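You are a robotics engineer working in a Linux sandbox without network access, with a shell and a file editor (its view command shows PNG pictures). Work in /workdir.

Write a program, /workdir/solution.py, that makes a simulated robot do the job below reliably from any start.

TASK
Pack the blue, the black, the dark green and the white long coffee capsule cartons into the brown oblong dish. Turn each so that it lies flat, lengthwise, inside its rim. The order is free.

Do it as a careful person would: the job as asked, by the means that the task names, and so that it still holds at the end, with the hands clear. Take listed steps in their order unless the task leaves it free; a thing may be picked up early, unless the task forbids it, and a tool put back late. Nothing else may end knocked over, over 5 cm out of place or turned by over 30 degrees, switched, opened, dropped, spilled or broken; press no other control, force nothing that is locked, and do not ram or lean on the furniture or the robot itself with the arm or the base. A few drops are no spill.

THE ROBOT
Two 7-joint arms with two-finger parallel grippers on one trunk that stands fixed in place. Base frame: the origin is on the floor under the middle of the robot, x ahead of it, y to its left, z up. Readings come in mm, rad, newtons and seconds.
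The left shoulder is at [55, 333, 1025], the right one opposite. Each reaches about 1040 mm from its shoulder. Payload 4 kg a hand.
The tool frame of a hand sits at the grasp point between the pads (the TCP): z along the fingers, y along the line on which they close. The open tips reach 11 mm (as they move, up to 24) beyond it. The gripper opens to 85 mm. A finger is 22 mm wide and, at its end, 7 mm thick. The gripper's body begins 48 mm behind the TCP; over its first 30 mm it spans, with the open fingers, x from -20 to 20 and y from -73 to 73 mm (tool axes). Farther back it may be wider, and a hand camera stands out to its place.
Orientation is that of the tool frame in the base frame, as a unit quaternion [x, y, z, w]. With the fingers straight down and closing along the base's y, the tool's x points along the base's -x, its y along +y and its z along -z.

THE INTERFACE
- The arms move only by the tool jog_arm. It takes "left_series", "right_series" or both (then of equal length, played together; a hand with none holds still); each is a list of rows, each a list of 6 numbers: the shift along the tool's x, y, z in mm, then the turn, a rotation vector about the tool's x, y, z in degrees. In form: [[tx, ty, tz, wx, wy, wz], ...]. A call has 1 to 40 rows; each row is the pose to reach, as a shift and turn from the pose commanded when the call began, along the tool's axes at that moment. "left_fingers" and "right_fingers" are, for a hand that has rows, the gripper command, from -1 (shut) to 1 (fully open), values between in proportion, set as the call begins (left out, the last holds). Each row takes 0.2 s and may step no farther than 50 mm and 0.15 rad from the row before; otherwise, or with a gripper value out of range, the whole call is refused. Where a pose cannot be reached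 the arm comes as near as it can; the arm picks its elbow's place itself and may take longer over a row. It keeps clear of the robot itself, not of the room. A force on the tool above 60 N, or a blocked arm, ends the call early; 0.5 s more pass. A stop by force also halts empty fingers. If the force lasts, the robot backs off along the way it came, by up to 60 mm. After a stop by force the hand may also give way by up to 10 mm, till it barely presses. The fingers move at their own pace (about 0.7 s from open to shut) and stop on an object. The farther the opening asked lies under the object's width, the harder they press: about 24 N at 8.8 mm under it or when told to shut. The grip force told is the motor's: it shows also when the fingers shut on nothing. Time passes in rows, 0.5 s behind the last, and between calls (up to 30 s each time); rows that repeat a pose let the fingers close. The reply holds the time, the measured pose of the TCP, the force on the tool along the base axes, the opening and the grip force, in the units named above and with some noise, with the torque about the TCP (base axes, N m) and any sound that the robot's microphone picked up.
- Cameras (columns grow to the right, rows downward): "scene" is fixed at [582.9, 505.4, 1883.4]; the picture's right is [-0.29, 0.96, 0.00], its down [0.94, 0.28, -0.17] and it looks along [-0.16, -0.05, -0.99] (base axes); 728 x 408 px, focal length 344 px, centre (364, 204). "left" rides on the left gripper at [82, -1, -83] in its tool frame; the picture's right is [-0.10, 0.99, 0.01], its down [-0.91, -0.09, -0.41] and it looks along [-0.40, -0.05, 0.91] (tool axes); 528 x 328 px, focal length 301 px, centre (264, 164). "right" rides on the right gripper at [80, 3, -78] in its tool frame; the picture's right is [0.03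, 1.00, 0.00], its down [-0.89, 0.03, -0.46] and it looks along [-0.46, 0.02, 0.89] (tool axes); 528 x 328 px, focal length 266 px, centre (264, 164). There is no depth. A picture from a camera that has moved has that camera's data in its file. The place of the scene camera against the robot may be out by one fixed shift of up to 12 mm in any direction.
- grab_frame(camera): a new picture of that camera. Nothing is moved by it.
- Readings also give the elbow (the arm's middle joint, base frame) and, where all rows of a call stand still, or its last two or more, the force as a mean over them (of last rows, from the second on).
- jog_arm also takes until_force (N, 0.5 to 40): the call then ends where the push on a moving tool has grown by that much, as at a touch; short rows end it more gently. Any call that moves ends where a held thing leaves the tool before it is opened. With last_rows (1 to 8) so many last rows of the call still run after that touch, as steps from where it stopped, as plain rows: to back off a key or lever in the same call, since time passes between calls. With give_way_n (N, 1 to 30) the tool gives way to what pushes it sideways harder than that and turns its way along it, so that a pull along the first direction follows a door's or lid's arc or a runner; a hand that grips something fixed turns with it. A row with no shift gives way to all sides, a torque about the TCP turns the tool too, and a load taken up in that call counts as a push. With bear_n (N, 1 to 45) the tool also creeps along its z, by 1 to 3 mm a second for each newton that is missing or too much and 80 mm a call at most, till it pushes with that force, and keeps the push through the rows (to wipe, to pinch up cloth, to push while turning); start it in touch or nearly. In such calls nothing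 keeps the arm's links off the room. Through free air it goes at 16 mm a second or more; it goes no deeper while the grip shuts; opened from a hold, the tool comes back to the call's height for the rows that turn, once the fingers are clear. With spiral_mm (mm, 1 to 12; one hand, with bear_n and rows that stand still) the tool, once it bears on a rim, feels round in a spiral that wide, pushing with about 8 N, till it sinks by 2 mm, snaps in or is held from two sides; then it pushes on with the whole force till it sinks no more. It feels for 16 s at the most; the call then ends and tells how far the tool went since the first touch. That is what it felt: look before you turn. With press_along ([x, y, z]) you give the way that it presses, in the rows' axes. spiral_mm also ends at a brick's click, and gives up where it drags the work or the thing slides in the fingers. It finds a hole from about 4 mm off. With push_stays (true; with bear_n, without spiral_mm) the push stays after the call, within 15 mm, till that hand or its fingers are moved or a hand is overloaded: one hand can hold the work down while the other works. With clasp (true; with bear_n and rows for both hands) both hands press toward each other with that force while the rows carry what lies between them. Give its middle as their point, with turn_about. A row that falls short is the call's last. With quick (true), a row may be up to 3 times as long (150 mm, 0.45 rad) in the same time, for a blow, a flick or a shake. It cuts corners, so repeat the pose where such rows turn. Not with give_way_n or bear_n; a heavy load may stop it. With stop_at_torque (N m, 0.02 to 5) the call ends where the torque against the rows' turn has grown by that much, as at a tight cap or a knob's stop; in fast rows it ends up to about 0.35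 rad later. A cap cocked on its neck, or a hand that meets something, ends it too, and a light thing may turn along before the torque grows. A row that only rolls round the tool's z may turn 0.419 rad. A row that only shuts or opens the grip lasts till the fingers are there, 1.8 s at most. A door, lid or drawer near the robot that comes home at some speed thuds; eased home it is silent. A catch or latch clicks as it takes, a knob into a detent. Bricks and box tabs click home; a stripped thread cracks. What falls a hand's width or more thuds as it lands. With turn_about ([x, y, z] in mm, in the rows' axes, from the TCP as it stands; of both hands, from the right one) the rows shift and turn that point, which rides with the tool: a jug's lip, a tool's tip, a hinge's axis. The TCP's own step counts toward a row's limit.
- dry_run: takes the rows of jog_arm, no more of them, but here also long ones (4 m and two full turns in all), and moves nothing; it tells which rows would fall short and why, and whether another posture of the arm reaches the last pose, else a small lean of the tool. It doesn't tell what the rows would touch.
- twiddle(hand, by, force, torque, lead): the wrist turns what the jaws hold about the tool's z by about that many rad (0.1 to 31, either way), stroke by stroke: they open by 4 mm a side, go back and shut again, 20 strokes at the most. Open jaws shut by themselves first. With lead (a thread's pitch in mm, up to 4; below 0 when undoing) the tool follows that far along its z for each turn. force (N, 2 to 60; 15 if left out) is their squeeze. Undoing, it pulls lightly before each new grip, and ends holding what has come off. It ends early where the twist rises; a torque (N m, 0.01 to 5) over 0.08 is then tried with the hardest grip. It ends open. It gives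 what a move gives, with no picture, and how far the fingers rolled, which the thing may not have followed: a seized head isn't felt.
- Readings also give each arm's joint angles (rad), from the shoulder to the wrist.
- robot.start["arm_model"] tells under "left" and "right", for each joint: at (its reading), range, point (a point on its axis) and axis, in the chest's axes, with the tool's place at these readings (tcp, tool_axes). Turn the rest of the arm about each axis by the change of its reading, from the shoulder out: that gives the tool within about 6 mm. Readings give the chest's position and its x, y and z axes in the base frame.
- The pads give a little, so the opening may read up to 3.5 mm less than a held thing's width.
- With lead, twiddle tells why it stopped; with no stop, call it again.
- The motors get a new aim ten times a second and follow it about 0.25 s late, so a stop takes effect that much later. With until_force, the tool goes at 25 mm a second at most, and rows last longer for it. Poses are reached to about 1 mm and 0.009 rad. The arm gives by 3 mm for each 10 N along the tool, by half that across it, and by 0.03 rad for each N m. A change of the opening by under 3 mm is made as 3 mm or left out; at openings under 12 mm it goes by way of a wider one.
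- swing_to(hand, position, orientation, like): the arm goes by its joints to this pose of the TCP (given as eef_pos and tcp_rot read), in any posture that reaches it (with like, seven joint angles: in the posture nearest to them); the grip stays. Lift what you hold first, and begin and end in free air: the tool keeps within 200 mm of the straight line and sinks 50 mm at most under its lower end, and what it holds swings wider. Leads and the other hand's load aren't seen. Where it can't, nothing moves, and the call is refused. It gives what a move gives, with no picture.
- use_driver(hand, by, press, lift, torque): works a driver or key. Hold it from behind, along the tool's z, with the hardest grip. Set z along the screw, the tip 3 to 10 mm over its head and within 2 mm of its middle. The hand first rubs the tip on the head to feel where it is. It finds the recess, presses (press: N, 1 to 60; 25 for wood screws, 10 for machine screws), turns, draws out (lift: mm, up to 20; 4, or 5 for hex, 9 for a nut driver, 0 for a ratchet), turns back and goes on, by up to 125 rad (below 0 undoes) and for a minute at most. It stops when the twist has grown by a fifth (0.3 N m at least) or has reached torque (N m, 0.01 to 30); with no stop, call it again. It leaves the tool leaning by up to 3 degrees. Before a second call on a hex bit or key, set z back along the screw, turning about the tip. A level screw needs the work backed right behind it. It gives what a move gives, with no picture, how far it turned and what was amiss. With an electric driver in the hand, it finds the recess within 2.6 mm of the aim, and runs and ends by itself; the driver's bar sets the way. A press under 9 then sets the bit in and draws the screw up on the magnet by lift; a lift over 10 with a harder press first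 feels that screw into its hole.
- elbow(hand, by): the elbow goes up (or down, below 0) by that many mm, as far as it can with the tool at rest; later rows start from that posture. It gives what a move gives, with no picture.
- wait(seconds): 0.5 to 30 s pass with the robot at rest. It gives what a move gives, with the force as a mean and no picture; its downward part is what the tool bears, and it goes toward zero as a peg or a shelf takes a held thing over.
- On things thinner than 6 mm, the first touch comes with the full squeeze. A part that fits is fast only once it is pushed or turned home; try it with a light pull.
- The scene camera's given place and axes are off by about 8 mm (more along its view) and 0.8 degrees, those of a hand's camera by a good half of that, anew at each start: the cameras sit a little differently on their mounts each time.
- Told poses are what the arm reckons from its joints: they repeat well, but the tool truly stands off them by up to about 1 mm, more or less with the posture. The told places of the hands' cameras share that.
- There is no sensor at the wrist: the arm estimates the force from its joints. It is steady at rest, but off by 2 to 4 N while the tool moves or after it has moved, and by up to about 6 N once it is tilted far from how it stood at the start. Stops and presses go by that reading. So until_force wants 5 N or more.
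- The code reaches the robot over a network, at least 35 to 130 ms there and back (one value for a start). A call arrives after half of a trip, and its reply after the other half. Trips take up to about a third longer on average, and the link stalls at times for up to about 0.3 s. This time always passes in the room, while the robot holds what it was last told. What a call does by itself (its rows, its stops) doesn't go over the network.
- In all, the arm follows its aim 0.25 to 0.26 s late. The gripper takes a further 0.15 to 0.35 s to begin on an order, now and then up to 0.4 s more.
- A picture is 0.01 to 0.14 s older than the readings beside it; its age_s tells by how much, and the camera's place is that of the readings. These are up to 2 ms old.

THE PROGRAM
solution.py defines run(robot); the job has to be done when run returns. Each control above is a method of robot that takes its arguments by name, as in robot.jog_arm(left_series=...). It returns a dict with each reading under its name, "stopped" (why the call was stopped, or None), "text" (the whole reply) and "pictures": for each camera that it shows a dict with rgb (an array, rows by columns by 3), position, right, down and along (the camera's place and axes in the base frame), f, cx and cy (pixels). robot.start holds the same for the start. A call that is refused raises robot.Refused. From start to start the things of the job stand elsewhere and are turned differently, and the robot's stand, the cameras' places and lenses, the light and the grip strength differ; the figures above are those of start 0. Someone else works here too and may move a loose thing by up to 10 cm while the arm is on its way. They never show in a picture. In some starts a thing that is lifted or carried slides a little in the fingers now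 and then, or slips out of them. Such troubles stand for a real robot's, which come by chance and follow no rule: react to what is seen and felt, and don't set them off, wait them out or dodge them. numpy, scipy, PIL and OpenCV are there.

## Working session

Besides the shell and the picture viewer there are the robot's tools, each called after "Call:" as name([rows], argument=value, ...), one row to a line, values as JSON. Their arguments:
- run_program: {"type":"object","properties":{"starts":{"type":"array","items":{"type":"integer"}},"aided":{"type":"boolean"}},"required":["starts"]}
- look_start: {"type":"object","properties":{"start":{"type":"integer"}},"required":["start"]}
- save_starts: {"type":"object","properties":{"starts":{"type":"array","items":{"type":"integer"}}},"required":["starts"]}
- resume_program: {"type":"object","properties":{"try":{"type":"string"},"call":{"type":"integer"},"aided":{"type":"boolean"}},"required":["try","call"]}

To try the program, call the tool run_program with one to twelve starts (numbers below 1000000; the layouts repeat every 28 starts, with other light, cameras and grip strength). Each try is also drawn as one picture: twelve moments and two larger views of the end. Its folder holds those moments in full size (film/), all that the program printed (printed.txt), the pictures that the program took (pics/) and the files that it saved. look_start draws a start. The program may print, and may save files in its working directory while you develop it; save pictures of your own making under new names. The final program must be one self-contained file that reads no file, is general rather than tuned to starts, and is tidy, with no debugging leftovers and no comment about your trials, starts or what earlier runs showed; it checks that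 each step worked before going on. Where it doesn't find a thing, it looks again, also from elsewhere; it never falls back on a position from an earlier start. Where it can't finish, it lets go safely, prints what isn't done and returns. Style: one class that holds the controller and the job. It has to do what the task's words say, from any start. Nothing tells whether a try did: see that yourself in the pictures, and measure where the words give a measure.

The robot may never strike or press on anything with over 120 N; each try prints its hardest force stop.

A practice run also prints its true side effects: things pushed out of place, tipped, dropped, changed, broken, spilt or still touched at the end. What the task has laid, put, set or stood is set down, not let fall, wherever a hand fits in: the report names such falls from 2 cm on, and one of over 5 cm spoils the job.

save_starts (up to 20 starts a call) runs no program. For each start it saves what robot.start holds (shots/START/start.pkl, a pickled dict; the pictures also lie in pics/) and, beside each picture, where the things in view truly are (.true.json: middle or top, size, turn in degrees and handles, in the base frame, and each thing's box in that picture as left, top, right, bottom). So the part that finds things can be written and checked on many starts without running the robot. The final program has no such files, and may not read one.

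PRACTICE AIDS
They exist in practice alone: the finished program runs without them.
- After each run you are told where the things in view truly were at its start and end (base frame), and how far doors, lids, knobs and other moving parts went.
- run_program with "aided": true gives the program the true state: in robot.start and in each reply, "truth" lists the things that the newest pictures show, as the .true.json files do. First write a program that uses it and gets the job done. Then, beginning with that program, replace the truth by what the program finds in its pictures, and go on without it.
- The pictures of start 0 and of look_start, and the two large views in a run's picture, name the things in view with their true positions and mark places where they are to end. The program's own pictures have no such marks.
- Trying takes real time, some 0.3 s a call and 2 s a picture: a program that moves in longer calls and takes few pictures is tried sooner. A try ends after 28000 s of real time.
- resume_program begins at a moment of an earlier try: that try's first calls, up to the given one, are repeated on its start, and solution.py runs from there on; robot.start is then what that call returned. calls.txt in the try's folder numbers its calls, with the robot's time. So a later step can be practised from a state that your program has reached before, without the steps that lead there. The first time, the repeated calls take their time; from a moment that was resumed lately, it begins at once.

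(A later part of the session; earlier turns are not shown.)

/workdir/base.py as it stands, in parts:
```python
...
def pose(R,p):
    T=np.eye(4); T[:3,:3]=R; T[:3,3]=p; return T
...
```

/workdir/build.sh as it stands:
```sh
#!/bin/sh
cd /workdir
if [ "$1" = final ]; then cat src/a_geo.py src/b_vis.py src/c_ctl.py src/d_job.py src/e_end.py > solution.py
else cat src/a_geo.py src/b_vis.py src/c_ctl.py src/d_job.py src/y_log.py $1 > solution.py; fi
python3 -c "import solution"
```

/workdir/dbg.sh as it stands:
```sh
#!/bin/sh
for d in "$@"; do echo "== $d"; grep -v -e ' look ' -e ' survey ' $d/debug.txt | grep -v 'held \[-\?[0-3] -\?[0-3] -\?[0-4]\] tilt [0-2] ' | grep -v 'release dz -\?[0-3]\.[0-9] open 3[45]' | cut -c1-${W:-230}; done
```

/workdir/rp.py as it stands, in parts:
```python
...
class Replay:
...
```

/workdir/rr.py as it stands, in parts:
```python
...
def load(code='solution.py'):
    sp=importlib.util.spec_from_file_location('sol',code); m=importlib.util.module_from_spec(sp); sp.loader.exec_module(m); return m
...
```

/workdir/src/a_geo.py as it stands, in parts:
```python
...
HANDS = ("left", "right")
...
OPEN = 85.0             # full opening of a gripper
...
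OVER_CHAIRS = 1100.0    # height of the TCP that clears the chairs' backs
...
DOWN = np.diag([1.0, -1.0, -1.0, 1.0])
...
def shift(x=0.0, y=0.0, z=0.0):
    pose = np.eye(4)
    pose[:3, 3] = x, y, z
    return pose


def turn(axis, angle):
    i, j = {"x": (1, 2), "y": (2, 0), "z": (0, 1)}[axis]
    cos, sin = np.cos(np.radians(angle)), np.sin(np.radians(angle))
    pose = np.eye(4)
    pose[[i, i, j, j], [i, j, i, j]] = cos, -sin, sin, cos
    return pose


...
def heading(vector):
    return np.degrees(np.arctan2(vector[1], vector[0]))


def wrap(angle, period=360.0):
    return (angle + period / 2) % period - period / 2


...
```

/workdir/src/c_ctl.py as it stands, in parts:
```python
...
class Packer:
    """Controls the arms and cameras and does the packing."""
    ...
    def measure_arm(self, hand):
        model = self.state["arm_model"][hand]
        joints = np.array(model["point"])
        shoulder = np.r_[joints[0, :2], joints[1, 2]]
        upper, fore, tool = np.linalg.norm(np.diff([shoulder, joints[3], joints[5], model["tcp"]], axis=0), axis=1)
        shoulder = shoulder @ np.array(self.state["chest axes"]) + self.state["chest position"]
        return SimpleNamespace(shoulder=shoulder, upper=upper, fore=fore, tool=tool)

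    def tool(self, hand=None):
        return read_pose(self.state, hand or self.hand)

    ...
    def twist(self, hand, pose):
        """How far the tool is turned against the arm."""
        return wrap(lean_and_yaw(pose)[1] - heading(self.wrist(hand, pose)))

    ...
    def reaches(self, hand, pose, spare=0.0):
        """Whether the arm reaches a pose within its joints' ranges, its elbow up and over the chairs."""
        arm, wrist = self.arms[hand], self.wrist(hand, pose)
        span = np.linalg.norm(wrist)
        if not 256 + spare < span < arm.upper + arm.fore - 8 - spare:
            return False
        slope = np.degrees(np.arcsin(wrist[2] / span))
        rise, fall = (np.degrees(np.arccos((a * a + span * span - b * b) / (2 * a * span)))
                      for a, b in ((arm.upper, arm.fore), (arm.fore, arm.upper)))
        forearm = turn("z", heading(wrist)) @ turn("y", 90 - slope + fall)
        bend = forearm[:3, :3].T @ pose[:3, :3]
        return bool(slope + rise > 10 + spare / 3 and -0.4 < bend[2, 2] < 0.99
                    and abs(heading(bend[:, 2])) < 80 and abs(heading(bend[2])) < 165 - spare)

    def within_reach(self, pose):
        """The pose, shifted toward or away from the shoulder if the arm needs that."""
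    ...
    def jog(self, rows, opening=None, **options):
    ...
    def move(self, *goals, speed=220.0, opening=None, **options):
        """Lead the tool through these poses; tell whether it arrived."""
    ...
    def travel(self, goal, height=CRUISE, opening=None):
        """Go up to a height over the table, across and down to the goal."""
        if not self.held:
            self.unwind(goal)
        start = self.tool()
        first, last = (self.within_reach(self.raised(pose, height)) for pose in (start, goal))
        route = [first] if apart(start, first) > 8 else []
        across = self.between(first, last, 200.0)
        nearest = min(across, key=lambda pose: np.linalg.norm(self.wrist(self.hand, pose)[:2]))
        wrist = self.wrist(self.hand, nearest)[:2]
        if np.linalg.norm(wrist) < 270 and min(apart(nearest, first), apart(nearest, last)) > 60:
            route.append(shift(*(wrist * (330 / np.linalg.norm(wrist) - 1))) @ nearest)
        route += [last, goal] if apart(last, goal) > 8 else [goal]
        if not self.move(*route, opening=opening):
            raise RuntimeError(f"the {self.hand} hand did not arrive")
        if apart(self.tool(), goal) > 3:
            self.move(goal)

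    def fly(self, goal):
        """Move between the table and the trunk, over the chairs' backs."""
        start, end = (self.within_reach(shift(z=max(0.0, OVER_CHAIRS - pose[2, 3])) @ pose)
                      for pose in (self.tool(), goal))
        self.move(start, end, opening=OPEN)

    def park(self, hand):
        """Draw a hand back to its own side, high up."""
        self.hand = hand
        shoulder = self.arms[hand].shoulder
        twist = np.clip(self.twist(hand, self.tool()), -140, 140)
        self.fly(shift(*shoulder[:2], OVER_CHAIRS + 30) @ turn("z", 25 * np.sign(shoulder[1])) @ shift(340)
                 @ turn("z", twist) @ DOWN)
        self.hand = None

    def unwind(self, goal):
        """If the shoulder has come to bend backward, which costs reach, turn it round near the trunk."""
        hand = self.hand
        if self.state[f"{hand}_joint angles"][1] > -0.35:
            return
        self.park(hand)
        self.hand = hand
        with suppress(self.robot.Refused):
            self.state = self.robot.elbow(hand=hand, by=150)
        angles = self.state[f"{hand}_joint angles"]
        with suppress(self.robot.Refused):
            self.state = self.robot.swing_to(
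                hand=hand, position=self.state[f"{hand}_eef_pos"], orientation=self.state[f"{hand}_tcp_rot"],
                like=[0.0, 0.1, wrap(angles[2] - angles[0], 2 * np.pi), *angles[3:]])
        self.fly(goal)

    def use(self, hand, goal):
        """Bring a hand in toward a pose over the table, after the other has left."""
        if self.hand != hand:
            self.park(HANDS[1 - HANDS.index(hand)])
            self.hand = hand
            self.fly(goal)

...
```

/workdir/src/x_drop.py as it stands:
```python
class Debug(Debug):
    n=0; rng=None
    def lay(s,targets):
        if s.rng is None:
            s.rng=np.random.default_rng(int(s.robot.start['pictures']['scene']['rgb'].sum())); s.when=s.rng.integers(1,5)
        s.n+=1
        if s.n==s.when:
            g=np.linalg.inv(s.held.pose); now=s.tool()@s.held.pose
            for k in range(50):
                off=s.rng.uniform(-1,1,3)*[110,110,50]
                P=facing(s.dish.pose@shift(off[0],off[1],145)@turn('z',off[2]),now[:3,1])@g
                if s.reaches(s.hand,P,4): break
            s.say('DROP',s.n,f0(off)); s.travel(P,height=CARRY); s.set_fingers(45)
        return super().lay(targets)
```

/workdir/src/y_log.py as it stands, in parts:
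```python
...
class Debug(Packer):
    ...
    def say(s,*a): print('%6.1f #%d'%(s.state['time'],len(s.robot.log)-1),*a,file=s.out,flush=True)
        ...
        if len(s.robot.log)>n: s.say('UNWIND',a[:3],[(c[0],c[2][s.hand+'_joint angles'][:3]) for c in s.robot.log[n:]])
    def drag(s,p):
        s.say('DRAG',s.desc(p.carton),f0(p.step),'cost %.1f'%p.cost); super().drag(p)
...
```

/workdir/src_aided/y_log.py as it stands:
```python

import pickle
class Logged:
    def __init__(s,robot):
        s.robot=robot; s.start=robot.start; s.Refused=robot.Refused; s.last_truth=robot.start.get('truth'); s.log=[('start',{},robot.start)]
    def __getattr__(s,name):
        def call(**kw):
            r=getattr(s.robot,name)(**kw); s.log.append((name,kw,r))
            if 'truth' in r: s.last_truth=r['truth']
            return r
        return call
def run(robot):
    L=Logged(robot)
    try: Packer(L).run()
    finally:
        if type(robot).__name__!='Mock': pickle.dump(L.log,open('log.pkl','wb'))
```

```bash
cd /workdir && cut -c1-400 runs/014_start173/debug.txt | head -12; cat runs/014_start173/calls.txt | cut -c1-200 | head -12; python3 - <<'E'
import pickle
L=pickle.load(open('/workdir/runs/014_start173/log.pkl','rb'))
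for i,(n,kw,r) in enumerate(L[:8]):
    print(i,n,{k:(len(v),[round(x) for x in v[-1]]) if 'series' in k else v for k,v in kw.items()})
    if n!='grab_frame': print(r['text'][:1500]); print()
E
```

```text
   0.0 #1 survey scene bro~[843 115 788] y-175 s0.92 e[-8 -18 8]
   7.4 #4 SETBACK the left hand did not arrive /  ['left hand out of reach, approached as far as the arm can: row 1 (row 1: joint 6, 7 at its end (1 is at the shoulder); short by 6.0 mm and 0.035 rad)']
   8.2 #5 SETBACK the left hand did not arrive /  ['left hand out of reach, approached as far as the arm can: row 1 (row 1: joint 6, 7 at its end (1 is at the shoulder); short by 6.0 mm and 0.035 rad)']
   9.0 #6 SETBACK the left hand did not arrive /  ['left hand out of reach, approached as far as the arm can: row 1 (row 1: joint 6, 7 at its end (1 is at the shoulder); short by 6.0 mm and 0.035 rad)']
   9.8 #7 SETBACK the left hand did not arrive /  ['left hand out of reach, approached as far as the arm can: row 1 (row 1: joint 6, 7 at its end (1 is at the shoulder); short by 6.0 mm and 0.035 rad)']
  10.6 #8 SETBACK the left hand did not arrive /  ['left hand out of reach, approached as far as the arm can: row 1 (row 1: joint 6, 7 at its end (1 is at the shoulder); short by 5.0 mm and 0.035 rad)']
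  11.4 #9 SETBACK the left hand did not arrive /  ['left hand out of reach, approached as far as the arm can: row 1 (row 1: joint 6, 7 at its end (1 is at the shoulder); short by 6.0 mm and 0.035 rad)']
  12.2 #10 SETBACK the left hand did not arrive /  ['left hand out of reach, approached as far as the arm can: row 1 (row 1: joint 6, 7 at its end (1 is at the shoulder); short by 7.0 mm and 0.035 rad)']
  13.0 #11 SETBACK the left hand did not arrive /  ['left hand out of reach, approached as far as the arm can: row 1 (row 1: joint 6, 7 at its end (1 is at the shoulder); short by 5.0 mm and 0.035 rad)']
  13.8 #12 SETBACK the left hand did not arrive /  ['left hand out of reach, approached as far as the arm can: row 1 (row 1: joint 6, 7 at its end (1 is at the shoulder); short by 9.0 mm and 0.017 rad)']
  14.7 #13 SETBACK the left hand did not arrive /  ['left hand out of reach, approached as far as the arm can: row 1 (row 1: joint 6, 7 at its end (1 is at the shoulder); short by 9.0 mm and 0.017 rad)']
  15.4 #14 SETBACK the left hand did not arrive /  ['left hand out of reach, approached as far as the arm can: row 1 (row 1: joint 6, 7 at its end (1 is at the shoulder); short by 14.0 mm and 0.017 rad)']
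1 0.0 s grab_frame
2 3.9 s jog_arm
3 6.6 s jog_arm
4 7.4 s jog_arm
5 8.2 s jog_arm
6 9.0 s jog_arm
7 9.8 s jog_arm
8 10.6 s jog_arm
9 11.4 s jog_arm
10 12.2 s jog_arm
11 13.0 s jog_arm
12 13.8 s jog_arm
0 start {}
time: 0.0
left_eef_pos: [446.5, 309.6, 1089.0]
left_tcp_rot: [0.001, 1.0, 0.0, 0.0]
left_force: [0.0, 0.0, 0.0]
left_wrist_torque: [0.0, 0.0, 0.0]
left_width: 85.3
left_grasp_force: 0.1
left_joint angles: [1.005, 0.353, 1.351, 1.548, -0.344, 1.517, -2.791]
left_elbow: [149.0, 207.9, 1417.8]
right_eef_pos: [509.9, -186.7, 1046.1]
right_tcp_rot: [0.0, 1.0, 0.001, 0.0]
right_force: [0.0, 0.0, 0.0]
right_wrist_torque: [0.0, 0.0, 0.0]
right_width: 85.3
right_grasp_force: 0.0
right_joint angles: [-0.129, 0.49, -0.719, 1.339, 0.318, 1.428, 2.567]
right_elbow: [251.9, -362.1, 1398.0]
chest position: [-0.1, -0.0, 1024.7]
chest axes: [[1.0, 0.0, 0.0], [0.0, 1.0, 0.0], [0.0, 0.0, 1.0]]

1 grab_frame {'camera': 'scene'}
2 jog_arm {'right_series': (13, [142, -287, -84, 0, 0, 65]), 'right_fingers': 1.0}
time: 3.9
left_eef_pos: [446.4, 309.5, 1089.0]
left_tcp_rot: [0.001, 1.0, 0.0, 0.0]
left_force: [0.0, 1.9, -0.4]
left_wrist_torque: [-0.24, 0.13, -0.12]
left_width: 85.3
left_grasp_force: 0.0
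left_joint angles: [1.005, 0.353, 1.351, 1.548, -0.344, 1.517, -2.791]
left_elbow: [149.0, 207.9, 1417.8]
right_eef_pos: [367.8, -474.2, 1130.5]
right_tcp_rot: [0.536, 0.844, 0.0, -0.001]
right_force: [1.3, 0.3, 0.0]
right_wrist_torque: [-0.1, 0.22, -0.08]
right_width: 85.3
right_grasp_force: 0.1
right_joint angles: [-0.764, 0.077, -0.353, 1.513, 0.026, 1.557, 2.423]
right_elbow: [78.0, -354.9, 1443.9]
right joints allow a turn about the tool's z of: [5.411, -0.698]
chest position: [-0.1, -0.0, 1024.7]
chest axes: [[1.0, -0.0001, 0.0], [0.0001, 1.0, 0.0], [0.0, 0.0, 1.0]]

3 jog_arm {'left_series': (23, [-319, -107, -11, 35, 7, -98]), 'left_fingers': 1.0}
time: 6.6
left_eef_pos: [562.2, 271.1, 1099.5]
left_tcp_rot: [-0.311, 0.945, -0.092, 0.036]
left_force: [-1.2, 0.1, 1.6]
left_wrist_torque: [0.01, -0.1, 0.14]
left_width: 85.3
left_grasp_force: 0.0
left_joint angles: [0.723, 0.941, 1.936, 1.283, -1.222, 2.047, -3.06]
left_elbow: [326.9, 114.0, 1267.8]
left hand out of reach, approached as far as the arm can: row 10 (row 10: joint 6, 7 at its end (1 is at the shoulder); short by 5.0 mm and 0.035 rad)
right_eef_pos: [368.0, -473.9, 1130.5]
right_tcp_rot: [0.537, 0.844, 0.0, 0.0]
right_force: [1.1, 0.7, 0.6]
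right_wrist_torque: [-0.08, 0.12, -0.08]
right_width: 85.3
right_grasp_force: 0.1
right_joint angles: [-0.764, 0.075, -0.353, 1.515, 0.026, 1.557, 2.421]
right_elbow: [77.0, -355.1, 1445.1]
left joints allow a turn about the tool's z of: [6.283, 0.0]
chest position: [-0.1, -0.0, 1024.7]
chest axes: [[1.0, 0.0, 0.0], [0.0, 1.0, 0.0], [0.0, 0.0, 1.0]]

4 jog_arm {'left_series': (14, [-121, -156, 119, 18, 11, -63]), 'left_fingers': 1.0}
time: 7.4
left_eef_pos: [563.0, 271.3, 1097.9]
left_tcp_rot: [-0.311, 0.945, -0.094, 0.035]
left_force: [0.3, 0.5, 1.5]
left_wrist_torque: [-0.03, 0.1, 0.09]
left_width: 85.3
left_grasp_force: 0.0
left_joint angles: [0.721, 0.941, 1.93, 1.286, -1.223, 2.044, -3.06]
left_elbow: [326.9, 114.0, 1267.8]
left hand out of reach, approached as far as the arm can: row 1 (row 1: joint 6, 7 at its end (1 is at the shoulder); short by 6.0 mm and 0.035 rad)
right_eef_pos: [368.1, -473.8, 1130.4]
right_tcp_rot: [0.536, 0.844, 0.001, -0.001]
right_force: [1.2, 0.7, 0.6]
right_wrist_torque: [-0.08, 0.14, -0.07]
right_width: 85.3
right_grasp_force: 0.0
right_joint angles: [-0.764, 0.075, -0.353, 1.515, 0.026, 1.557, 2.421]
right_elbow: [77.0, -355.1, 1445.1]
left joints allow a turn about the tool's z of: [6.283, 0.0]
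chest position: [-0.1, -0.0, 1024.7]
chest axes: [[1.0, 0.0, 0.0], [0.0, 1.0, 0.0], [0.0, 0.0, 1.0]]

5 jog_arm {'left_series': (14, [-121, -156, 118, 18, 11, -63]), 'left_fingers': 1.0}
time: 8.2
left_eef_pos: [563.8, 271.4, 1096.7]
left_tcp_rot: [-0.315, 0.943, -0.098, 0.036]
left_force: [0.7, 0.8, 0.6]
left_wrist_torque: [-0.01, 0.07, 0.07]
left_width: 85.3
left_grasp_force: 0.0
left_joint angles: [0.719, 0.941, 1.929, 1.293, -1.229, 2.04, -3.063]
left_elbow: [326.9, 114.0, 1267.8]
left hand out of reach, approached as far as the arm can: row 1 (row 1: joint 6, 7 at its end (1 is at the shoulder); short by 6.0 mm and 0.035 rad)
right_eef_pos: [368.1, -473.9, 1130.4]
right_tcp_rot: [0.536, 0.844, 0.001, -0.001]
right_force: [1.2, 0.6, 0.6]
right_wrist_torque: [-0.08, 0.15, -0.07]
right_width: 85.3
right_grasp_force: 0.0
right_joint angles: [-0.764, 0.075, -0.353, 1.515, 0.026, 1.557, 2.421]
right_elbow: [77.0, -355.1, 1445.1]
left joints allow a turn about the tool's z of: [6.283, 0.0]
chest position: [-0.1, -0.0, 1024.7]
chest axes: [[1.0, 0.0, 0.0], [0.0, 1.0, 0.0], [0.0, 0.0, 1.0]]

6 jog_arm {'left_series': (14, [-119, -156, 118, 17, 10, -63]), 'left_fingers': 1.0}
time: 9.0
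left_eef_pos: [564.6, 271.5, 1095.4]
left_tcp_rot: [-0.319, 0.942, -0.098, 0.037]
left_force: [-0.3, 0.5, 0.5]
left_wrist_torque: [-0.02, 0.0, 0.11]
left_width: 85.3
left_grasp_force: 0.1
left_joint angles: [0.716, 0.953, 1.944, 1.297, -1.243, 2.051, -3.067]
left_elbow: [330.9, 113.1, 1264.1]
left hand out of reach, approached as far as the arm can: row 1 (row 1: joint 6, 7 at its end (1 is at the shoulder); short by 6.0 mm and 0.035 rad)
right_eef_pos: [368.1, -473.9, 1130.4]
right_tcp_rot: [0.537, 0.844, 0.001, -0.001]
right_force: [1.2, 0.7, 0.6]
right_wrist_torque: [-0.09, 0.14, -0.08]
right_width: 85.3
right_grasp_force: 0.0
right_joint angles: [-0.764, 0.075, -0.353, 1.515, 0.026, 1.557, 2.421]
right_elbow: [77.0, -355.1, 1445.1]
left joints allow a turn about the tool's z of: [6.283, 0.0]
chest position: [-0.1, -0.0, 1024.7]
chest axes: [[1.0, 0.0, 0.0], [0.0, 1.0, 0.0], [0.0, 0.0, 1.0]]

7 jog_arm {'left_series': (14, [-117, -156, 117, 17, 11, -63]), 'left_fingers': 1.0}
time: 9.8
left_eef_pos: [564.4, 271.6, 1094.3]
left_tcp_rot: [-0.319, 0.941, -0.102, 0.041]
left_force: [-0.5, 1.3, 1.2]
left_wrist_torque: [-0.21, 0.1, 0.16]
left_width: 85.3
left_grasp_force: 0.1
left_joint angles: [0.723, 0.953, 1.946, 1.314, -1.246, 2.04, -3.056]
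left_elbow: [328.9, 112.1, 1264.0]
left hand out of reach, approached as far as the arm can: row 1 (row 1: joint 6, 7 at its end (1 is at the shoulder); short by 6.0 mm and 0.035 rad)
right_eef_pos: [368.1, -473.9, 1130.4]
right_tcp_rot: [0.536, 0.844, 0.001, -0.001]
right_force: [1.4, 0.6, 0.6]
right_wrist_torque: [-0.08, 0.17, -0.07]
right_width: 85.3
right_grasp_force: 0.1
right_joint angles: [-0.764, 0.075, -0.353, 1.515, 0.026, 1.557, 2.421]
right_elbow: [77.0, -355.1, 1445.1]
left joints allow a turn about the tool's z of: [6.283, 0.0]
chest position: [-0.1, -0.0, 1024.7]
chest axes: [[1.0, 0.0, 0.0], [0.0, 1.0, 0.0], [0.0, 0.0, 1.0]]
```

View /workdir/runs/014_start173/film.png

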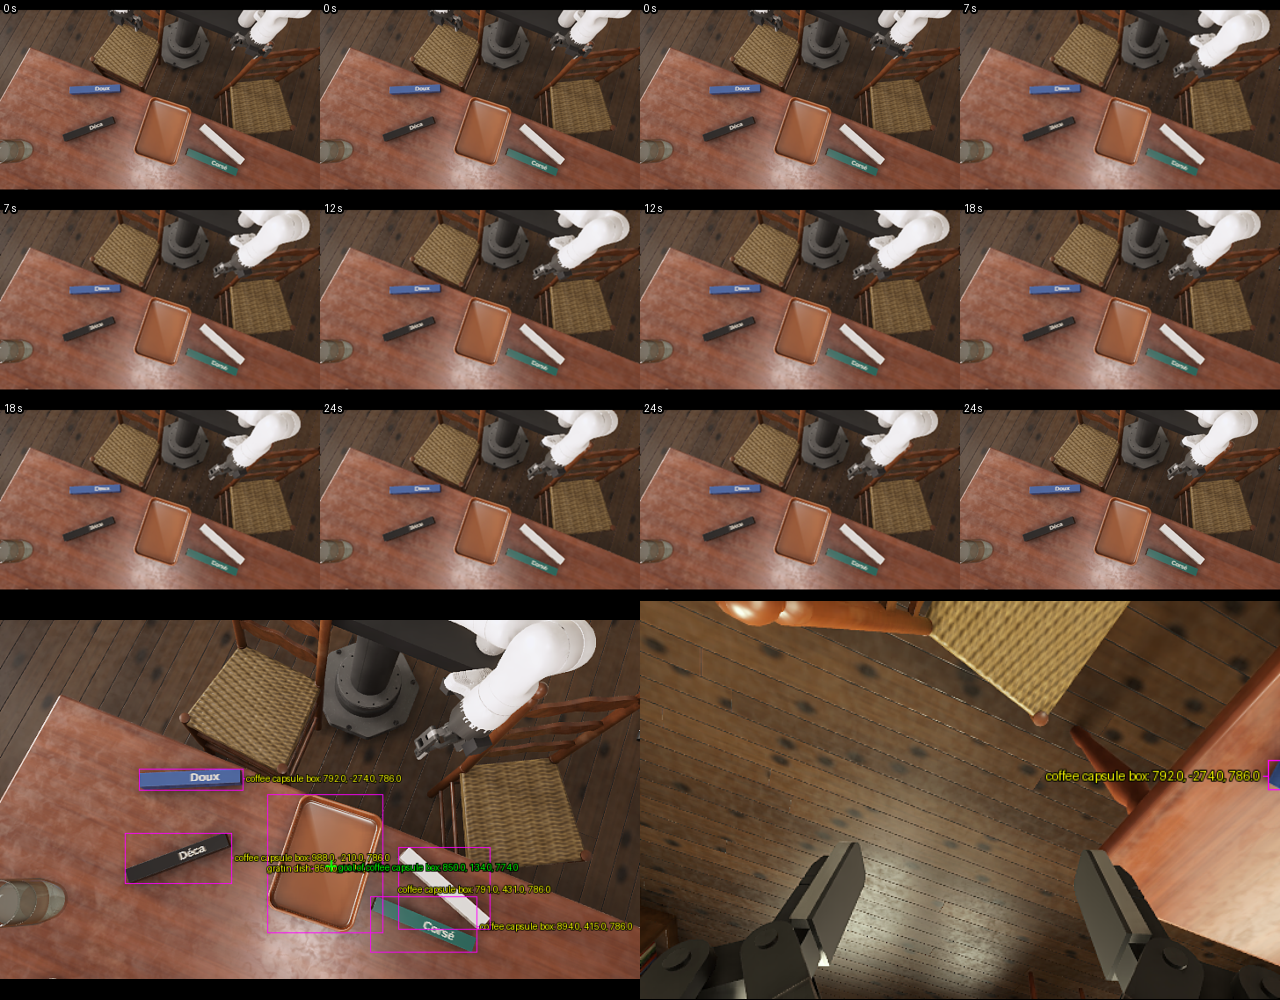

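```bash
cd /workdir && cat > t18.py <<'E'
from rp import *
class S: pass
def q7model(P,hand,pose):
    arm, wrist = P.arms[hand], P.wrist(hand, pose); span = min(np.linalg.norm(wrist),arm.upper+arm.fore-.1)
    slope = np.degrees(np.arcsin(wrist[2] / span))
    rise, fall = (np.degrees(np.arccos((a * a + span * span - b * b) / (2 * a * span))) for a, b in ((arm.upper, arm.fore), (arm.fore, arm.upper)))
    forearm = turn("z", heading(wrist)) @ turn("y", 90 - slope + fall)
    return heading((forearm[:3, :3].T @ pose[:3, :3])[2])
rows=[]
for f in sorted(glob.glob('shots/*/start.pkl')):
    s=S(); s.start=pickle.load(open(f,'rb')); P=Packer(s)
    for h in HANDS:
        m=s.start['arm_model'][h]; sg=np.dot(m['axis'][6],m['tool_axes'][2])
        q=np.degrees(s.start[h+'_joint angles'][6]); t=P.twist(h,P.tool(h))
        if abs(q)>150 or abs(t+sg*q)>20: print(f,h,'%.2f'%sg,'q7 %.0f twist %.0f model %.0f'%(q,t,q7model(P,h,P.tool(h))))
print(np.degrees(m['range']))
for p in sorted(glob.glob('runs/01[0-4]_start*')):
    R=Replay(p); P=Packer(R); worst=(0,); mq=0
    for i,(n,kw,r) in enumerate(R.L):
        if n not in ('jog_arm','start'): continue
        P.state=r
        for h in HANDS:
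            if n=='start' or h+'_series' in kw:
                q=np.degrees(r[h+'_joint angles'][6])*(1 if h=='right' else -1); t=P.twist(h,P.tool(h)); mq=max(mq,abs(q))
                worst=max(worst,(round(abs(q-t)),i,h,round(q),round(t),round(q7model(P,h,P.tool(h)))))
    print(p,worst,round(mq))
E
python3 t18.py
```

```text
shots/16/start.pkl left 1.00 q7 -151 twist 160 model 160
shots/18/start.pkl left 1.00 q7 -152 twist 153 model 153
shots/23/start.pkl left 1.00 q7 -154 twist 161 model 161
shots/3/start.pkl left 1.00 q7 -145 twist 165 model 165
shots/3/start.pkl right -1.00 q7 -153 twist -153 model -153
shots/32/start.pkl right -1.00 q7 -138 twist -166 model -166
shots/33/start.pkl left 1.00 q7 155 twist -171 model -171
shots/5/start.pkl left 1.00 q7 126 twist -164 model -164
shots/61/start.pkl left 1.00 q7 140 twist -171 model -171
shots/8/start.pkl left 1.00 q7 -152 twist 153 model 153
shots/8/start.pkl right -1.00 q7 -144 twist -165 model -165
shots/89/start.pkl left 1.00 q7 159 twist -169 model -169
[[-175.  175.]
 [-126.  126.]
 [-175.  175.]
 [   2.  145.]
 [-175.  175.]
 [-117.  117.]
 [-175.  175.]]
runs/010_start116 (29, 80, 'right', 23, -6, -6) 158
runs/010_start120 (30, 31, 'left', 19, 48, 49) 145
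runs/010_start121 (50, 22, 'right', -17, -66, -80) 142
runs/010_start122 (21, 14, 'left', -103, -82, -82) 167
runs/010_start124 (46, 20, 'left', 9, 55, 54) 147
runs/010_start125 (46, 20, 'right', -1, -48, -48) 158
runs/010_start126 (44, 67, 'left', 43, 87, 87) 132
runs/010_start128 (89, 131, 'left', 40, -49, -68) 171
runs/010_start130 (47, 21, 'left', 28, 74, 74) 152
runs/010_start131 (30, 66, 'right', -111, -141, -141) 151
runs/010_start132 (20, 12, 'left', 43, 23, 35) 132
runs/010_start134 (37, 58, 'left', 75, 39, 83) 140
runs/011_start124 (31, 178, 'left', -156, -126, -126) 156
runs/011_start126 (30, 12, 'left', -57, -27, -66) 132
runs/011_start130 (36, 162, 'left', 39, 74, 74) 139
runs/011_start131 (19, 163, 'right', -92, -110, -110) 140
runs/012_start112 (25, 84, 'left', -2, 23, 22) 143
runs/012_start113 (42, 53, 'right', -5, -47, -47) 157
runs/012_start114 (29, 63, 'right', 51, 22, 22) 157
runs/012_start115 (22, 83, 'right', -62, -83, -84) 156
runs/012_start118 (47, 97, 'right', -37, -84, -83) 139
runs/012_start119 (77, 120, 'left', 109, 32, 95) 158
runs/012_start123 (22, 23, 'left', 57, 78, 78) 141
runs/012_start128 (40, 43, 'left', -38, 1, 1) 146
runs/012_start135 (36, 44, 'left', 68, 32, 79) 136
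runs/012_start137 (42, 108, 'right', 31, -11, -12) 142
runs/012_start138 (18, 80, 'left', 71, 89, 89) 144
runs/012_start139 (29, 6, 'left', 67, 38, 69) 136
runs/013_start140 (48, 106, 'left', 103, 55, 94) 135
runs/013_start141 (41, 38, 'right', 48, 89, 89) 163
runs/013_start142 (38, 88, 'right', -110, -149, -149) 156
runs/013_start144 (52, 23, 'right', 92, 144, 144) 156
runs/013_start147 (48, 134, 'left', -109, -157, -157) 132
runs/013_start148 (27, 27, 'left', -116, -144, -144) 144
runs/013_start149 (25, 25, 'right', -35, -60, -60) 143
runs/013_start151 (19, 116, 'left', 76, 94, 94) 147
runs/013_start152 (50, 111, 'left', -117, -167, -144) 140
runs/013_start153 (46, 157, 'right', 29, -17, -17) 145
runs/013_start155 (63, 118, 'left', 86, 23, 98) 135
runs/013_start157 (31, 6, 'left', 57, 26, 62) 145
runs/014_start144 (67, 155, 'right', -74, -7, -10) 157
runs/014_start153 (32, 21, 'right', -16, -47, -47) 136
runs/014_start168 (20, 33, 'left', 19, -1, -1) 139
runs/014_start171 (33, 24, 'right', 116, 149, 140) 146
runs/014_start173 (337, 0, 'left', 160, -177, -177) 176
runs/014_start174 (27, 85, 'right', -56, -84, -83) 141
runs/014_start178 (22, 54, 'left', -123, -145, -145) 141
runs/014_start183 (16, 133, 'left', 47, 31, 59) 138
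runs/014_start184 (52, 124, 'left', 62, 114, 93) 150
runs/014_start188 (16, 76, 'left', 100, 115, 115) 130
runs/014_start190 (25, 98, 'left', -61, -86, -86) 146
runs/014_start194 (17, 6, 'left', 47, 31, 48) 134
```

```bash
cd /workdir && W=260 ./dbg.sh runs/014_start190 runs/014_start144 runs/014_start183; grep -h 'slipped' runs/01[0-4]*/debug.txt | grep -c 'left the tool'; grep -h 'slipped' runs/01[0-4]*/debug.txt | grep  'left the tool' | grep -o 'row [0-9]* ' | sort -k2 -n | uniq -c
```

```text
== runs/014_start190
  41.6 #15 carry left blu[390 893 784] y-158 s1.00 e[1 -1 -0] cost 0.3 [0 0 20] [0 0] open 54 
  90.2 #37 carry left bla[121 687 784] y124 s0.91 e[1 1 -0] cost 0.4 [0 0 20] [0 0] open 54 
 124.4 #53 push [-104 -15]
 156.7 #66 carry left whi[688 253 784] y-179 s0.99 e[0 -1 -0] cost 0.4 [0 0 20] [0 0] open 54 
 161.0 #68   UNCONFIRMED whi[688 253 784] y-179 s0.99 e[-37 44 -0]
 162.2 #69 SETBACK the white carton has moved /  []
 185.7 #77   strayed whi[688 253 784] y-179 s0.99 e[-37 44 -0] -> 
 185.7 #77 carry left whi[727 209 784] y1 s0.98 e[-1 1 -0] cost 0.4 [0 0 20] [0 0] open 54 
 198.6 #83 DROP 3 [15 -44 -17]
 204.0 #85 SETBACK the white carton slipped from the fingers /  []
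 213.4 #89   strayed whi~[533 602 790] y-56 s0.00 e[-16 6 -0] -> whi[531 619 790] y126 s0.85 e[1 1 -0] | whi[531 619 790] y126 s0.85 e[1 1 -0] | whi[531 619 798] y126 t9 s0.84 e[1 3 -8]
 221.4 #93 carry left whi[530 619 790] y126 s0.88 e[0 1 -0] cost 0.2 [0 0 20] [0 0] open 54 
 247.1 #108 push [-104 -28]
 275.2 #121 carry left dar[853 477 784] y102 s0.98 e[1 2 -0] cost 6.2 [0 6 19] [-16 0] open 53 
 293.7 #129   held [1 -1 2] tilt 8 grip [0 -2 24]
 312.1 #137 END bro[550 646 794] y-40 s0.90 e[-3 -2 -0] | dar[518 604 790] y141 s0.99 e[2 0 -0]P | whi[559 656 790] y-39 s0.95 e[-2 -1 -0]P | blu[605 712 790] y-39 s0.90 e[-1 -1 -0]P | bla[583 683 790] y-39 s0.84 e[-2 -0 -0]P cpu 59
== runs/014_start144
  33.6 #15 carry right blu[159 -770 775] y-113 s1.02 e[-0 -1 2] cost 0.2 [0 0 20] [0 0] open 55 
  56.0 #25   held [-1 -0 -5] tilt 1 grip [-0 -0 21]
  59.7 #26 release dz 7.1 open 35.2 F 16 
  79.8 #36 carry right whi[386 -928 775] y-56 s0.99 e[-1 1 2] cost 0.2 [0 0 20] [0 0] open 55 
  90.8 #42 DROP 2 [15 -87 -46]
  95.6 #44 SETBACK the white carton slipped from the fingers /  ['heard: thud']
 101.8 #48   strayed whi~[437 -577 781] y-81 s0.00 e[-15 44 31] -> 
 101.8 #48   strayed bro[476 -497 784] y-35 s0.82 e[-1 1 2] -> 
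 120.6 #53 carry right dar[688 -137 775] y-118 s0.99 e[0 -1 2] cost 0.5 [0 0 20] [0 0] open 54 
 139.8 #63 SETBACK the dark green carton could not be laid down /  []
 148.2 #65 release dz 10.2 open 35.2 F 15 
 156.7 #71   strayed bro[476 -497 784] y-35 s0.86 e[-1 2 2] -> whi[478 -556 812] y112 t21 s0.97 e[1 1 0] | whi[478 -555 812] y113 t21 s0.97 e[1 1 -0] | whi[479 -553 824] y113 t22 s0.74 e[3 -1 -12]
 168.1 #75 carry right whi[478 -555 812] y113 t21 s0.87 e[1 1 0] cost 0.5 [0 0 20] [0 0] open 54 
 182.6 #83   held [1 0 -11] tilt 1 grip [-0 -0 20]
 186.1 #84 release dz 12.6 open 35.2 F 15 
 195.1 #90 push [-104 -17]
 224.3 #103 carry right dar[688 -137 775] y-118 s0.99 e[-0 -1 2] cost 0.4 [0 0 20] [0 0] open 54 
 255.3 #118 push [-104 -36]
 281.7 #131 carry right bla[814 -464 775] y-124 s0.90 e[1 -1 2] cost 2.2 [0 -1 21] [4 18] open 55 
 292.4 #137 SETBACK the black carton slipped from the fingers / stopped in row 4 (right hand): the held thing left the tool; the comma []
 312.1 #145 carry right bla[811 -463 775] y-124 s0.95 e[1 -1 2] cost 2.0 [26 -1 20] [4 10] open 55 
 347.0 #161 END bro[476 -497 784] y-35 s0.88 e[-1 2 2] | whi[502 -460 781] y-35 s0.94 e[-0 0 2]P | dar[480 -490 781] y-35 s0.90 e[-0 1 2]P | blu[522 -429 781] y-35 s0.88 e[-0 -1 2]P | bla[444 -545 781] y145 s0.87 e[1 0 2]P cpu 50
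== runs/014_start183
  35.9 #15 carry left bla[334 903 783] y115 s0.87 e[-2 0 2] cost 0.7 [-26 0 20] [0 0] open 54 
  47.4 #23 DROP 1 [47 60 35]
  53.2 #25 SETBACK the black carton slipped from the fingers /  []
  58.0 #29   strayed bla~[702 565 789] y76 s0.00 e[-2 9 33] -> bla[692 566 822] y73 t18 s0.94 e[-1 -1 -0] | bla[693 566 821] y-107 t18 s0.94 e[1 1 1] | bla[693 566 822] y-107 t19 s0.94 e[1 1 0]
  64.5 #33 carry left bla[692 566 822] y73 t18 s0.93 e[-1 -1 -0] cost 0.7 [0 0 20] [0 -10] open 53 
  98.3 #52 carry left dar[857 367 783] y-50 s0.97 e[0 -1 2] cost 2.6 [-26 0 23] [0 -26] open 54 
 110.1 #59 SETBACK the dark green carton slipped from the fingers / stopped in row 8 (left hand): the held thing left the tool; the comman []
 123.5 #67   strayed dar~[827 385 783] y-43 s0.00 e[2 31 2] -> 
 123.5 #67 carry left dar[851 408 783] y-42 s0.97 e[0 -1 2] cost 2.1 [0 0 17] [0 -26] open 54 
 140.4 #75   held [-0 0 1] tilt 90 grip [-1 0 18]
 152.2 #82 push [-104 -16]
 170.0 #91   strayed bla[753 580 789] y-138 s0.87 e[0 3 2]P -> bla[754 579 789] y-138 s0.76 e[0 1 2]P | bla[755 578 789] y-138 s0.75 e[0 0 2]P
 179.0 #95 carry left blu[602 912 783] y158 s0.99 e[-1 1 2] cost 4.1 [26 3 20] [-8 18] open 57 
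 190.2 #102 SETBACK the blue carton slipped from the fingers / stopped in row 5 (left hand): the held thing left the tool; the comman []
 201.5 #110 carry left blu[590 904 783] y-18 s0.99 e[1 -1 2] cost 3.1 [0 -3 20] [8 -18] open 57 
 227.9 #125   strayed bla[754 579 789] y-138 s0.82 e[0 1 2]P -> bla[755 578 789] y42 s0.80 e[-0 0 2]P
 227.9 #125 push [-104 -29]
 251.6 #138 carry left whi[1022 502 783] y46 s0.97 e[-1 1 2] cost 17.0 [-78 9 24] [-18 -35] open 55 
 262.8 #145 SETBACK the white carton slipped from the fingers / stopped in row 5 (left hand): the held thing left the tool; the comman ['heard: thud']
 268.2 #149   strayed whi~[991 520 783] y46 s0.00 e[4 -15 2] -> whi[1004 511 783] y-130 s0.83 e[-1 -1 2] | whi[1004 511 783] y-130 s0.83 e[-1 -1 2] | whi[1004 511 783] y50 s0.83 e[1 1 2]
 276.9 #153 DRAG whi[1005 513 783] y-130 s0.96 e[2 0 2] [-60 0 0] cost 10.7
 295.6 #161 carry left whi[947 512 783] y50 s0.94 e[-1 -0 2] cost 5.6 [-52 4 26] [-7 -34] open 56 
 315.2 #169   held [-1 1 2] tilt 3 grip [-53 0 27]
 319.4 #170 release dz -0.8 open 33.8 F 10 
 328.0 #176   strayed bla[755 578 789] y-138 s0.81 e[-0 0 2]P -> bla[755 578 789] y-139 s0.74 e[0 0 2]P
 334.1 #177 END bro[698 641 793] y-138 s0.92 e[1 -1 2] | whi[661 683 789] y42 s0.96 e[-1 -1 2]P | blu[707 633 789] y-139 s0.95 e[0 0 2]P | dar[730 605 789] y-138 s0.90 e[0 1 2]P | bla[755 578 789] y-139 s0.73 e[0 0 2]P cpu 50
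24
     12 row 4 
      4 row 5 
      2 row 6 
      2 row 7 
      1 row 8 
      1 row 11 
      2 row 13 
```

```bash
cd /workdir && python3 - <<'E'
p='src/c_ctl.py'; s=open(p).read()
s=s.replace('''        return SimpleNamespace(shoulder=shoulder, upper=upper, fore=fore, tool=tool)
''','''        handedness = -np.sign(np.dot(model["axis"][6], model["tool_axes"][2]))
        return SimpleNamespace(shoulder=shoulder, upper=upper, fore=fore, tool=tool, handedness=handedness)
''')
s=s.replace('''        return bool(slope + rise > 10 + spare / 3 and -0.4 < bend[2, 2] < 0.99
                    and abs(heading(bend[:, 2])) < 80 and abs(heading(bend[2])) < 165 - spare)
''','''        roll = heading(bend[2])
        return bool(slope + rise > 10 + spare / 3 and -0.4 < bend[2, 2] < 0.99 and abs(heading(bend[:, 2])) < 80
                    and abs(roll) < 165 - spare and abs(roll + wrap(self.twist(hand, pose) - roll)) < 175)
''')
s=s.replace('''        if not self.held:
            self.unwind(goal)
        start = self.tool()
''','''        hand = self.hand
        if not self.held and self.state[f"{hand}_joint angles"][1] < -0.35:    # the shoulder bends backward
            self.rearrange()
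            self.use(hand, goal)
        start = self.tool()
''')
s=s.replace('''        nearest = min(across, key=lambda pose: np.linalg.norm(self.wrist(self.hand, pose)[:2]))
        wrist = self.wrist(self.hand, nearest)[:2]
''','''        nearest = min(across, key=lambda pose: np.linalg.norm(self.wrist(hand, pose)[:2]))
        wrist = self.wrist(hand, nearest)[:2]
''')
s=s.replace('''            raise RuntimeError(f"the {self.hand} hand did not arrive")
''','''            if not self.held:
                self.rearrange()
            raise RuntimeError(f"the {hand} hand did not arrive")
''')
old=s[s.index('    def fly(self, goal)'):s.index('    def use(self')]
new='''    def untwist(self):
        """Roll the tool back if it stands near or past a half turn against the arm."""
        roll = self.arms[self.hand].handedness * np.degrees(self.state[f"{self.hand}_joint angles"][6])
        twist = roll + wrap(self.twist(self.hand, self.tool()) - roll)
        if abs(twist) > 165:
            self.jog(np.linspace(0, [0, 0, 0, 0, 0, twist - 140 * np.sign(twist)], 9)[1:])

    def fly(self, goal):
        """Move between the table and the trunk, over the chairs' backs."""
        start, end = (self.within_reach(shift(z=max(0.0, OVER_CHAIRS - pose[2, 3])) @ pose)
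                      for pose in (self.tool(), goal))
        self.move(start, end, opening=OPEN)

    def park(self, hand):
        """Draw a hand back to its own side, high up."""
        self.hand = hand
        self.untwist()
        shoulder = self.arms[hand].shoulder
        twist = np.clip(self.twist(hand, self.tool()), -140, 140)
        self.fly(shift(*shoulder[:2], OVER_CHAIRS + 30) @ turn("z", 25 * np.sign(shoulder[1])) @ shift(340)
                 @ turn("z", twist) @ DOWN)
        self.hand = None

    def rearrange(self):
        """Park the arm and give it the posture that reaches best, with its elbow up and its shoulder ahead."""
        hand = self.hand
        self.park(hand)
        with suppress(self.robot.Refused):
            self.state = self.robot.elbow(hand=hand, by=150)
        angles = self.state[f"{hand}_joint angles"]
        with suppress(self.robot.Refused):
            self.state = self.robot.swing_to(
                hand=hand, position=self.state[f"{hand}_eef_pos"], orientation=self.state[f"{hand}_tcp_rot"],
                like=[0.0, 0.1, wrap(angles[2] - angles[0], 2 * np.pi), *angles[3:]])

'''
s=s.replace(old,new)
s=s.replace('''            self.hand = hand
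            self.fly(goal)
''','''            self.hand = hand
            self.untwist()
            self.fly(goal)
''')
open(p,'w').write(s)
p='src/y_log.py'; s=open(p).read()
old=s[s.index('    def unwind'):s.index('    def drag')]
s=s.replace(old,'''    def rearrange(s):
        n=len(s.robot.log); h=s.hand; a=s.state[h+'_joint angles']; super().rearrange()
        s.say('REARRANGE',a,[(c[0],c[2][h+'_joint angles']) for c in s.robot.log[n:]])
    def untwist(s):
        n=len(s.robot.log); a=s.state[s.hand+'_joint angles']; super().untwist()
        if len(s.robot.log)>n: s.say('UNTWIST',s.hand,a[6],s.state[s.hand+'_joint angles'][6],'%.0f'%s.twist(s.hand,s.tool()))
''')
open(p,'w').write(s)
open('src/x_stall.py','w').write('''class Debug(Debug):
    def untwist(s):
        if len(s.robot.log)>4: super().untwist()
''')
E
python3 - <<'E'
import pickle,numpy as np
s=pickle.load(open('/workdir/shots/5/start.pkl','rb'))
for h in ('left','right'): print(s['arm_model'][h]['tool_axes'],s['arm_model'][h]['axis'][6],s['arm_model'][h]['at'], s[h+'_joint angles'])
E
./build.sh src/x_stall.py
```

```text
[[-1.0, -0.0009, -0.0016], [-0.0009, 1.0, -0.0009], [0.0016, -0.0009, -1.0]] [0.0016, -0.0009, -1.0] [-0.747, 0.58172, -1.72543, 1.56085, 0.57753, 1.66225, 2.19301] [-0.747, 0.581, -1.726, 1.56, 0.578, 1.662, 2.192]
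[[-1.0, 0.0001, -0.0004], [0.0001, 1.0, -0.0005], [0.0004, -0.0005, -1.0]] [-0.0004, 0.0005, 1.0] [-0.25883, 0.4304, 0.60196, 1.35734, -0.24103, 1.42611, -2.28952] [-0.258, 0.431, 0.602, 1.358, -0.241, 1.426, -2.29]
```

Call:
run_program(starts=[173], aided=true)

```text
start 173: the program ran to its end; ended at 302 s after 140 calls; force stops 0; side effects: none; picture: runs/015_start173/film.png
truly, at the start (base frame, mm): coffee capsule box middle [988.0, -210.0, 786.0], turned 44.0 degrees; gratin dish top [850.0, 134.0, 774.0], turned -84.0 degrees; coffee capsule box middle [894.0, 415.0, 786.0], turned 1.0 degrees; coffee capsule box middle [792.0, -274.0, 786.0], turned 26.0 degrees; coffee capsule box middle [791.0, 431.0, 786.0], turned 161.0 degrees
truly, at the end (base frame, mm): coffee capsule box middle [846.0, 188.0, 792.0], turned 95.0 degrees; gratin dish top [850.0, 135.0, 774.0], turned -84.0 degrees; coffee capsule box middle [853.0, 124.0, 792.0], turned -84.0 degrees; coffee capsule box middle [857.0, 86.0, 792.0], turned 96.0 degrees; coffee capsule box middle [861.0, 50.0, 792.0], turned 96.0 degrees
Setback: the left hand did not arrive.
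Done: all four cartons lie flat and lengthwise in the dish.
```

```bash
cd /workdir && W=520 ./dbg.sh runs/015_start173; ./build.sh; awk 'length>120{print FILENAME": "FNR}' src/[a-e]_*.py; python3 -m pyflakes solution.py 2>&1 | head
```

```text
== runs/015_start173
   9.6 #5 UNTWIST left -3.06 -1.888 140
  17.1 #8 REARRANGE [0.721, 0.939, 1.93, 1.286, -1.223, 2.042, -3.06] [('jog_arm', [0.754, 0.66, 1.477, 1.286, -0.873, 1.716, -1.888]), ('jog_arm', [0.773, 0.463, 1.862, 1.56, -0.449, 1.709, -1.829]), ('elbow', [0.787, 0.105, 1.384, 1.56, -0.103, 1.56, -2.288]), ('swing_to', [0.211, 0.052, 0.698, 1.548, -0.031, 1.552, -2.396])]
  17.1 #8 SETBACK the left hand did not arrive /  []
  35.2 #18   strayed bro[851 134 795] y-175 s0.83 e[1 -0 0] -> 
  55.4 #22 carry left whi[790 432 786] y71 s0.93 e[-1 -1 0] cost 2.3 [0 0 23] [0 -26] open 54 
  95.8 #44 carry left blu[793 -275 786] y-64 s0.93 e[-1 -1 0] cost 5.5 [-78 -1 17] [4 -34] open 56 
 111.5 #52   held [-2 -1 -2] tilt 4 grip [-78 -0 17]
 123.8 #59 push [-103 -30]
 148.9 #72 DRAG dar[894 416 786] y-89 s0.96 e[1 -0 0] [-60 0 0] cost 10.0
 166.3 #80 carry left dar[839 416 786] y-85 s0.91 e[1 0 0] cost 7.6 [26 -6 20] [15 18] open 53 
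 182.8 #88   held [-1 2 2] tilt 7 grip [26 2 25]
 198.0 #95 push [-103 -31]
 240.1 #114 DRAG bla[988 -209 786] y-46 s0.90 e[0 -1 0] [-60 0 0] cost 12.6
 261.7 #122 carry right bla[937 -211 786] y-41 s0.89 e[-1 -1 0] cost 6.6 [-105 -2 26] [4 -34] open 55 
 283.7 #132   held [-6 -2 -36] tilt 14 grip [-104 0 26]
 287.3 #133 release dz 12.4 open 35.3 F 13 
 301.8 #140 END bro[850 133 795] y-174 s0.91 e[-0 -2 0] | dar[854 125 792] y-174 s0.94 e[1 1 0]P | whi[862 50 792] y-174 s0.90 e[1 0 0]P | blu[857 88 792] y-174 s0.90 e[1 2 0]P | bla[847 190 792] y6 s0.84 e[-1 -2 0]P cpu 41
python3.13: No module named pyflakes
```

```bash
cd /workdir && grep -A1 -E 'held .* grip \[-?([4-9][0-9]|1[0-9][0-9]) ' runs/01[1-5]*/debug.txt | cut -c1-150 | grep -v '^--'; grep -h release runs/01[1-5]*/debug.txt | awk '{print $9}' | sort -n | uniq -c | tr '\n' ';'
```

```text
runs/012_start139/debug.txt: 249.9 #126   held [2 -1 2] tilt 2 grip [77 -0 24]
runs/012_start139/debug.txt- 254.0 #127 release dz -0.3 open 35.3 F 16 
runs/013_start155/debug.txt: 235.5 #116   held [0 -3 3] tilt 25 grip [104 0 28]
runs/013_start155/debug.txt- 239.6 #117 release dz 4.3 open 38.0 F 27 
runs/013_start157/debug.txt: 295.5 #136   held [0 1 5] tilt 2 grip [-53 1 25]
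runs/013_start157/debug.txt- 299.6 #137 release dz -2.6 open 35.7 F 18 
runs/014_start171/debug.txt: 245.9 #120   held [-0 -1 -5] tilt 5 grip [-53 0 20]
runs/014_start171/debug.txt- 249.7 #121 release dz 1.1 open 35.2 F 17 
runs/014_start183/debug.txt: 315.2 #169   held [-1 1 2] tilt 3 grip [-53 0 27]
runs/014_start183/debug.txt- 319.4 #170 release dz -0.8 open 33.8 F 10 
runs/015_start173/debug.txt: 111.5 #52   held [-2 -1 -2] tilt 4 grip [-78 -0 17]
runs/015_start173/debug.txt- 115.9 #53 release dz -0.7 open 35.3 F 13 
runs/015_start173/debug.txt: 283.7 #132   held [-6 -2 -36] tilt 14 grip [-104 0 26]
runs/015_start173/debug.txt- 287.3 #133 release dz 12.4 open 35.3 F 13 
      1 8;      1 10;      3 12;      8 13;     14 14;     31 15;     54 16;     19 17;     15 18;      3 19;      1 25;      1 26;      1 27;      1 32;
```

```bash
cd /workdir && grep -B2 -E 'release .* F (2[0-9]|3[0-9])' runs/01[1-5]*/debug.txt | cut -c1-170;  W=200 ./dbg.sh runs/013_start155
```

```text
runs/012_start123/debug.txt- 176.6 #93 carry left whi[465 1007 770] y-29 s0.96 e[0 -0 1] cost 5.9 [0 -6 19] [16 0] open 54 
runs/012_start123/debug.txt- 190.9 #101   held [-0 -1 1] tilt 15 grip [0 0 21]
runs/012_start123/debug.txt: 194.8 #102 release dz 3.4 open 38.9 F 25 
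--
runs/013_start151/debug.txt- 271.6 #126 carry left whi[464 1006 771] y151 s0.99 e[-0 -1 -0] cost 3.8 [0 4 20] [-12 0] open 53 
runs/013_start151/debug.txt- 289.1 #134   held [1 -0 1] tilt 10 grip [1 -1 21]
runs/013_start151/debug.txt: 293.2 #135 release dz 1.9 open 37.7 F 26 
--
runs/013_start155/debug.txt- 217.3 #108 carry left whi[1022 501 783] y-133 s0.97 e[1 -1 2] cost 15.7 [104 -7 25] [14 34] open 54 
runs/013_start155/debug.txt- 235.5 #116   held [0 -3 3] tilt 25 grip [104 0 28]
runs/013_start155/debug.txt: 239.6 #117 release dz 4.3 open 38.0 F 27 
--
runs/014_start188/debug.txt- 260.0 #137 carry left whi[853 624 774] y98 s0.96 e[2 0 0] cost 10.7 [-26 8 21] [-20 -10] open 55 
runs/014_start188/debug.txt- 279.5 #147   held [-1 3 -1] tilt 11 grip [-26 -1 25]
runs/014_start188/debug.txt: 283.4 #148 release dz 3.6 open 38.1 F 32 
== runs/013_start155
  33.6 #15 carry left bla[336 902 783] y-64 s0.88 e[-0 -1 2] cost 0.7 [26 0 20] [0 0] open 54 
  48.8 #23 DROP 1 [53 -46 30]
  53.8 #25 SETBACK the black carton slipped from the fingers /  ['heard: thud']
  59.6 #29   strayed bla~[626 638 789] y-107 s0.00 e[3 1 51] -> bla[627 635 838] y-107 s0.86 e[0 -0 2] | bla[627 635 838] y73 s0.86 e[-1 0 2] | bla[627 636 840] y-107 s0.85 e[2 -1 -0]
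  72.5 #33 carry left bla[627 635 838] y-107 s0.82 e[1 -1 2] cost 0.7 [0 0 20] [0 10] open 54 
 106.3 #52 carry left dar[858 366 783] y130 s0.94 e[1 0 2] cost 2.5 [26 0 17] [0 26] open 54 
 135.1 #67 push [-104 -16]
 162.2 #80 carry left blu[603 911 783] y-22 s0.96 e[-1 -1 2] cost 3.7 [-26 -3 18] [8 -18] open 57 
 191.4 #95 push [-104 -30]
 217.3 #108 carry left whi[1022 501 783] y-133 s0.97 e[1 -1 2] cost 15.7 [104 -7 25] [14 34] open 54 
 235.5 #116   held [0 -3 3] tilt 25 grip [104 0 28]
 239.6 #117 release dz 4.3 open 38.0 F 27 
 252.0 #124 END bro[697 641 793] y-138 s0.89 e[0 -1 2] | blu[704 631 789] y-137 s0.91 e[-0 -1 2]P | whi[656 685 789] y-135 s0.86 e[1 -0 2]P | bla[754 580 789] y-137 s0.85 e[1 1 2]P | dar[730 605 789] 
```

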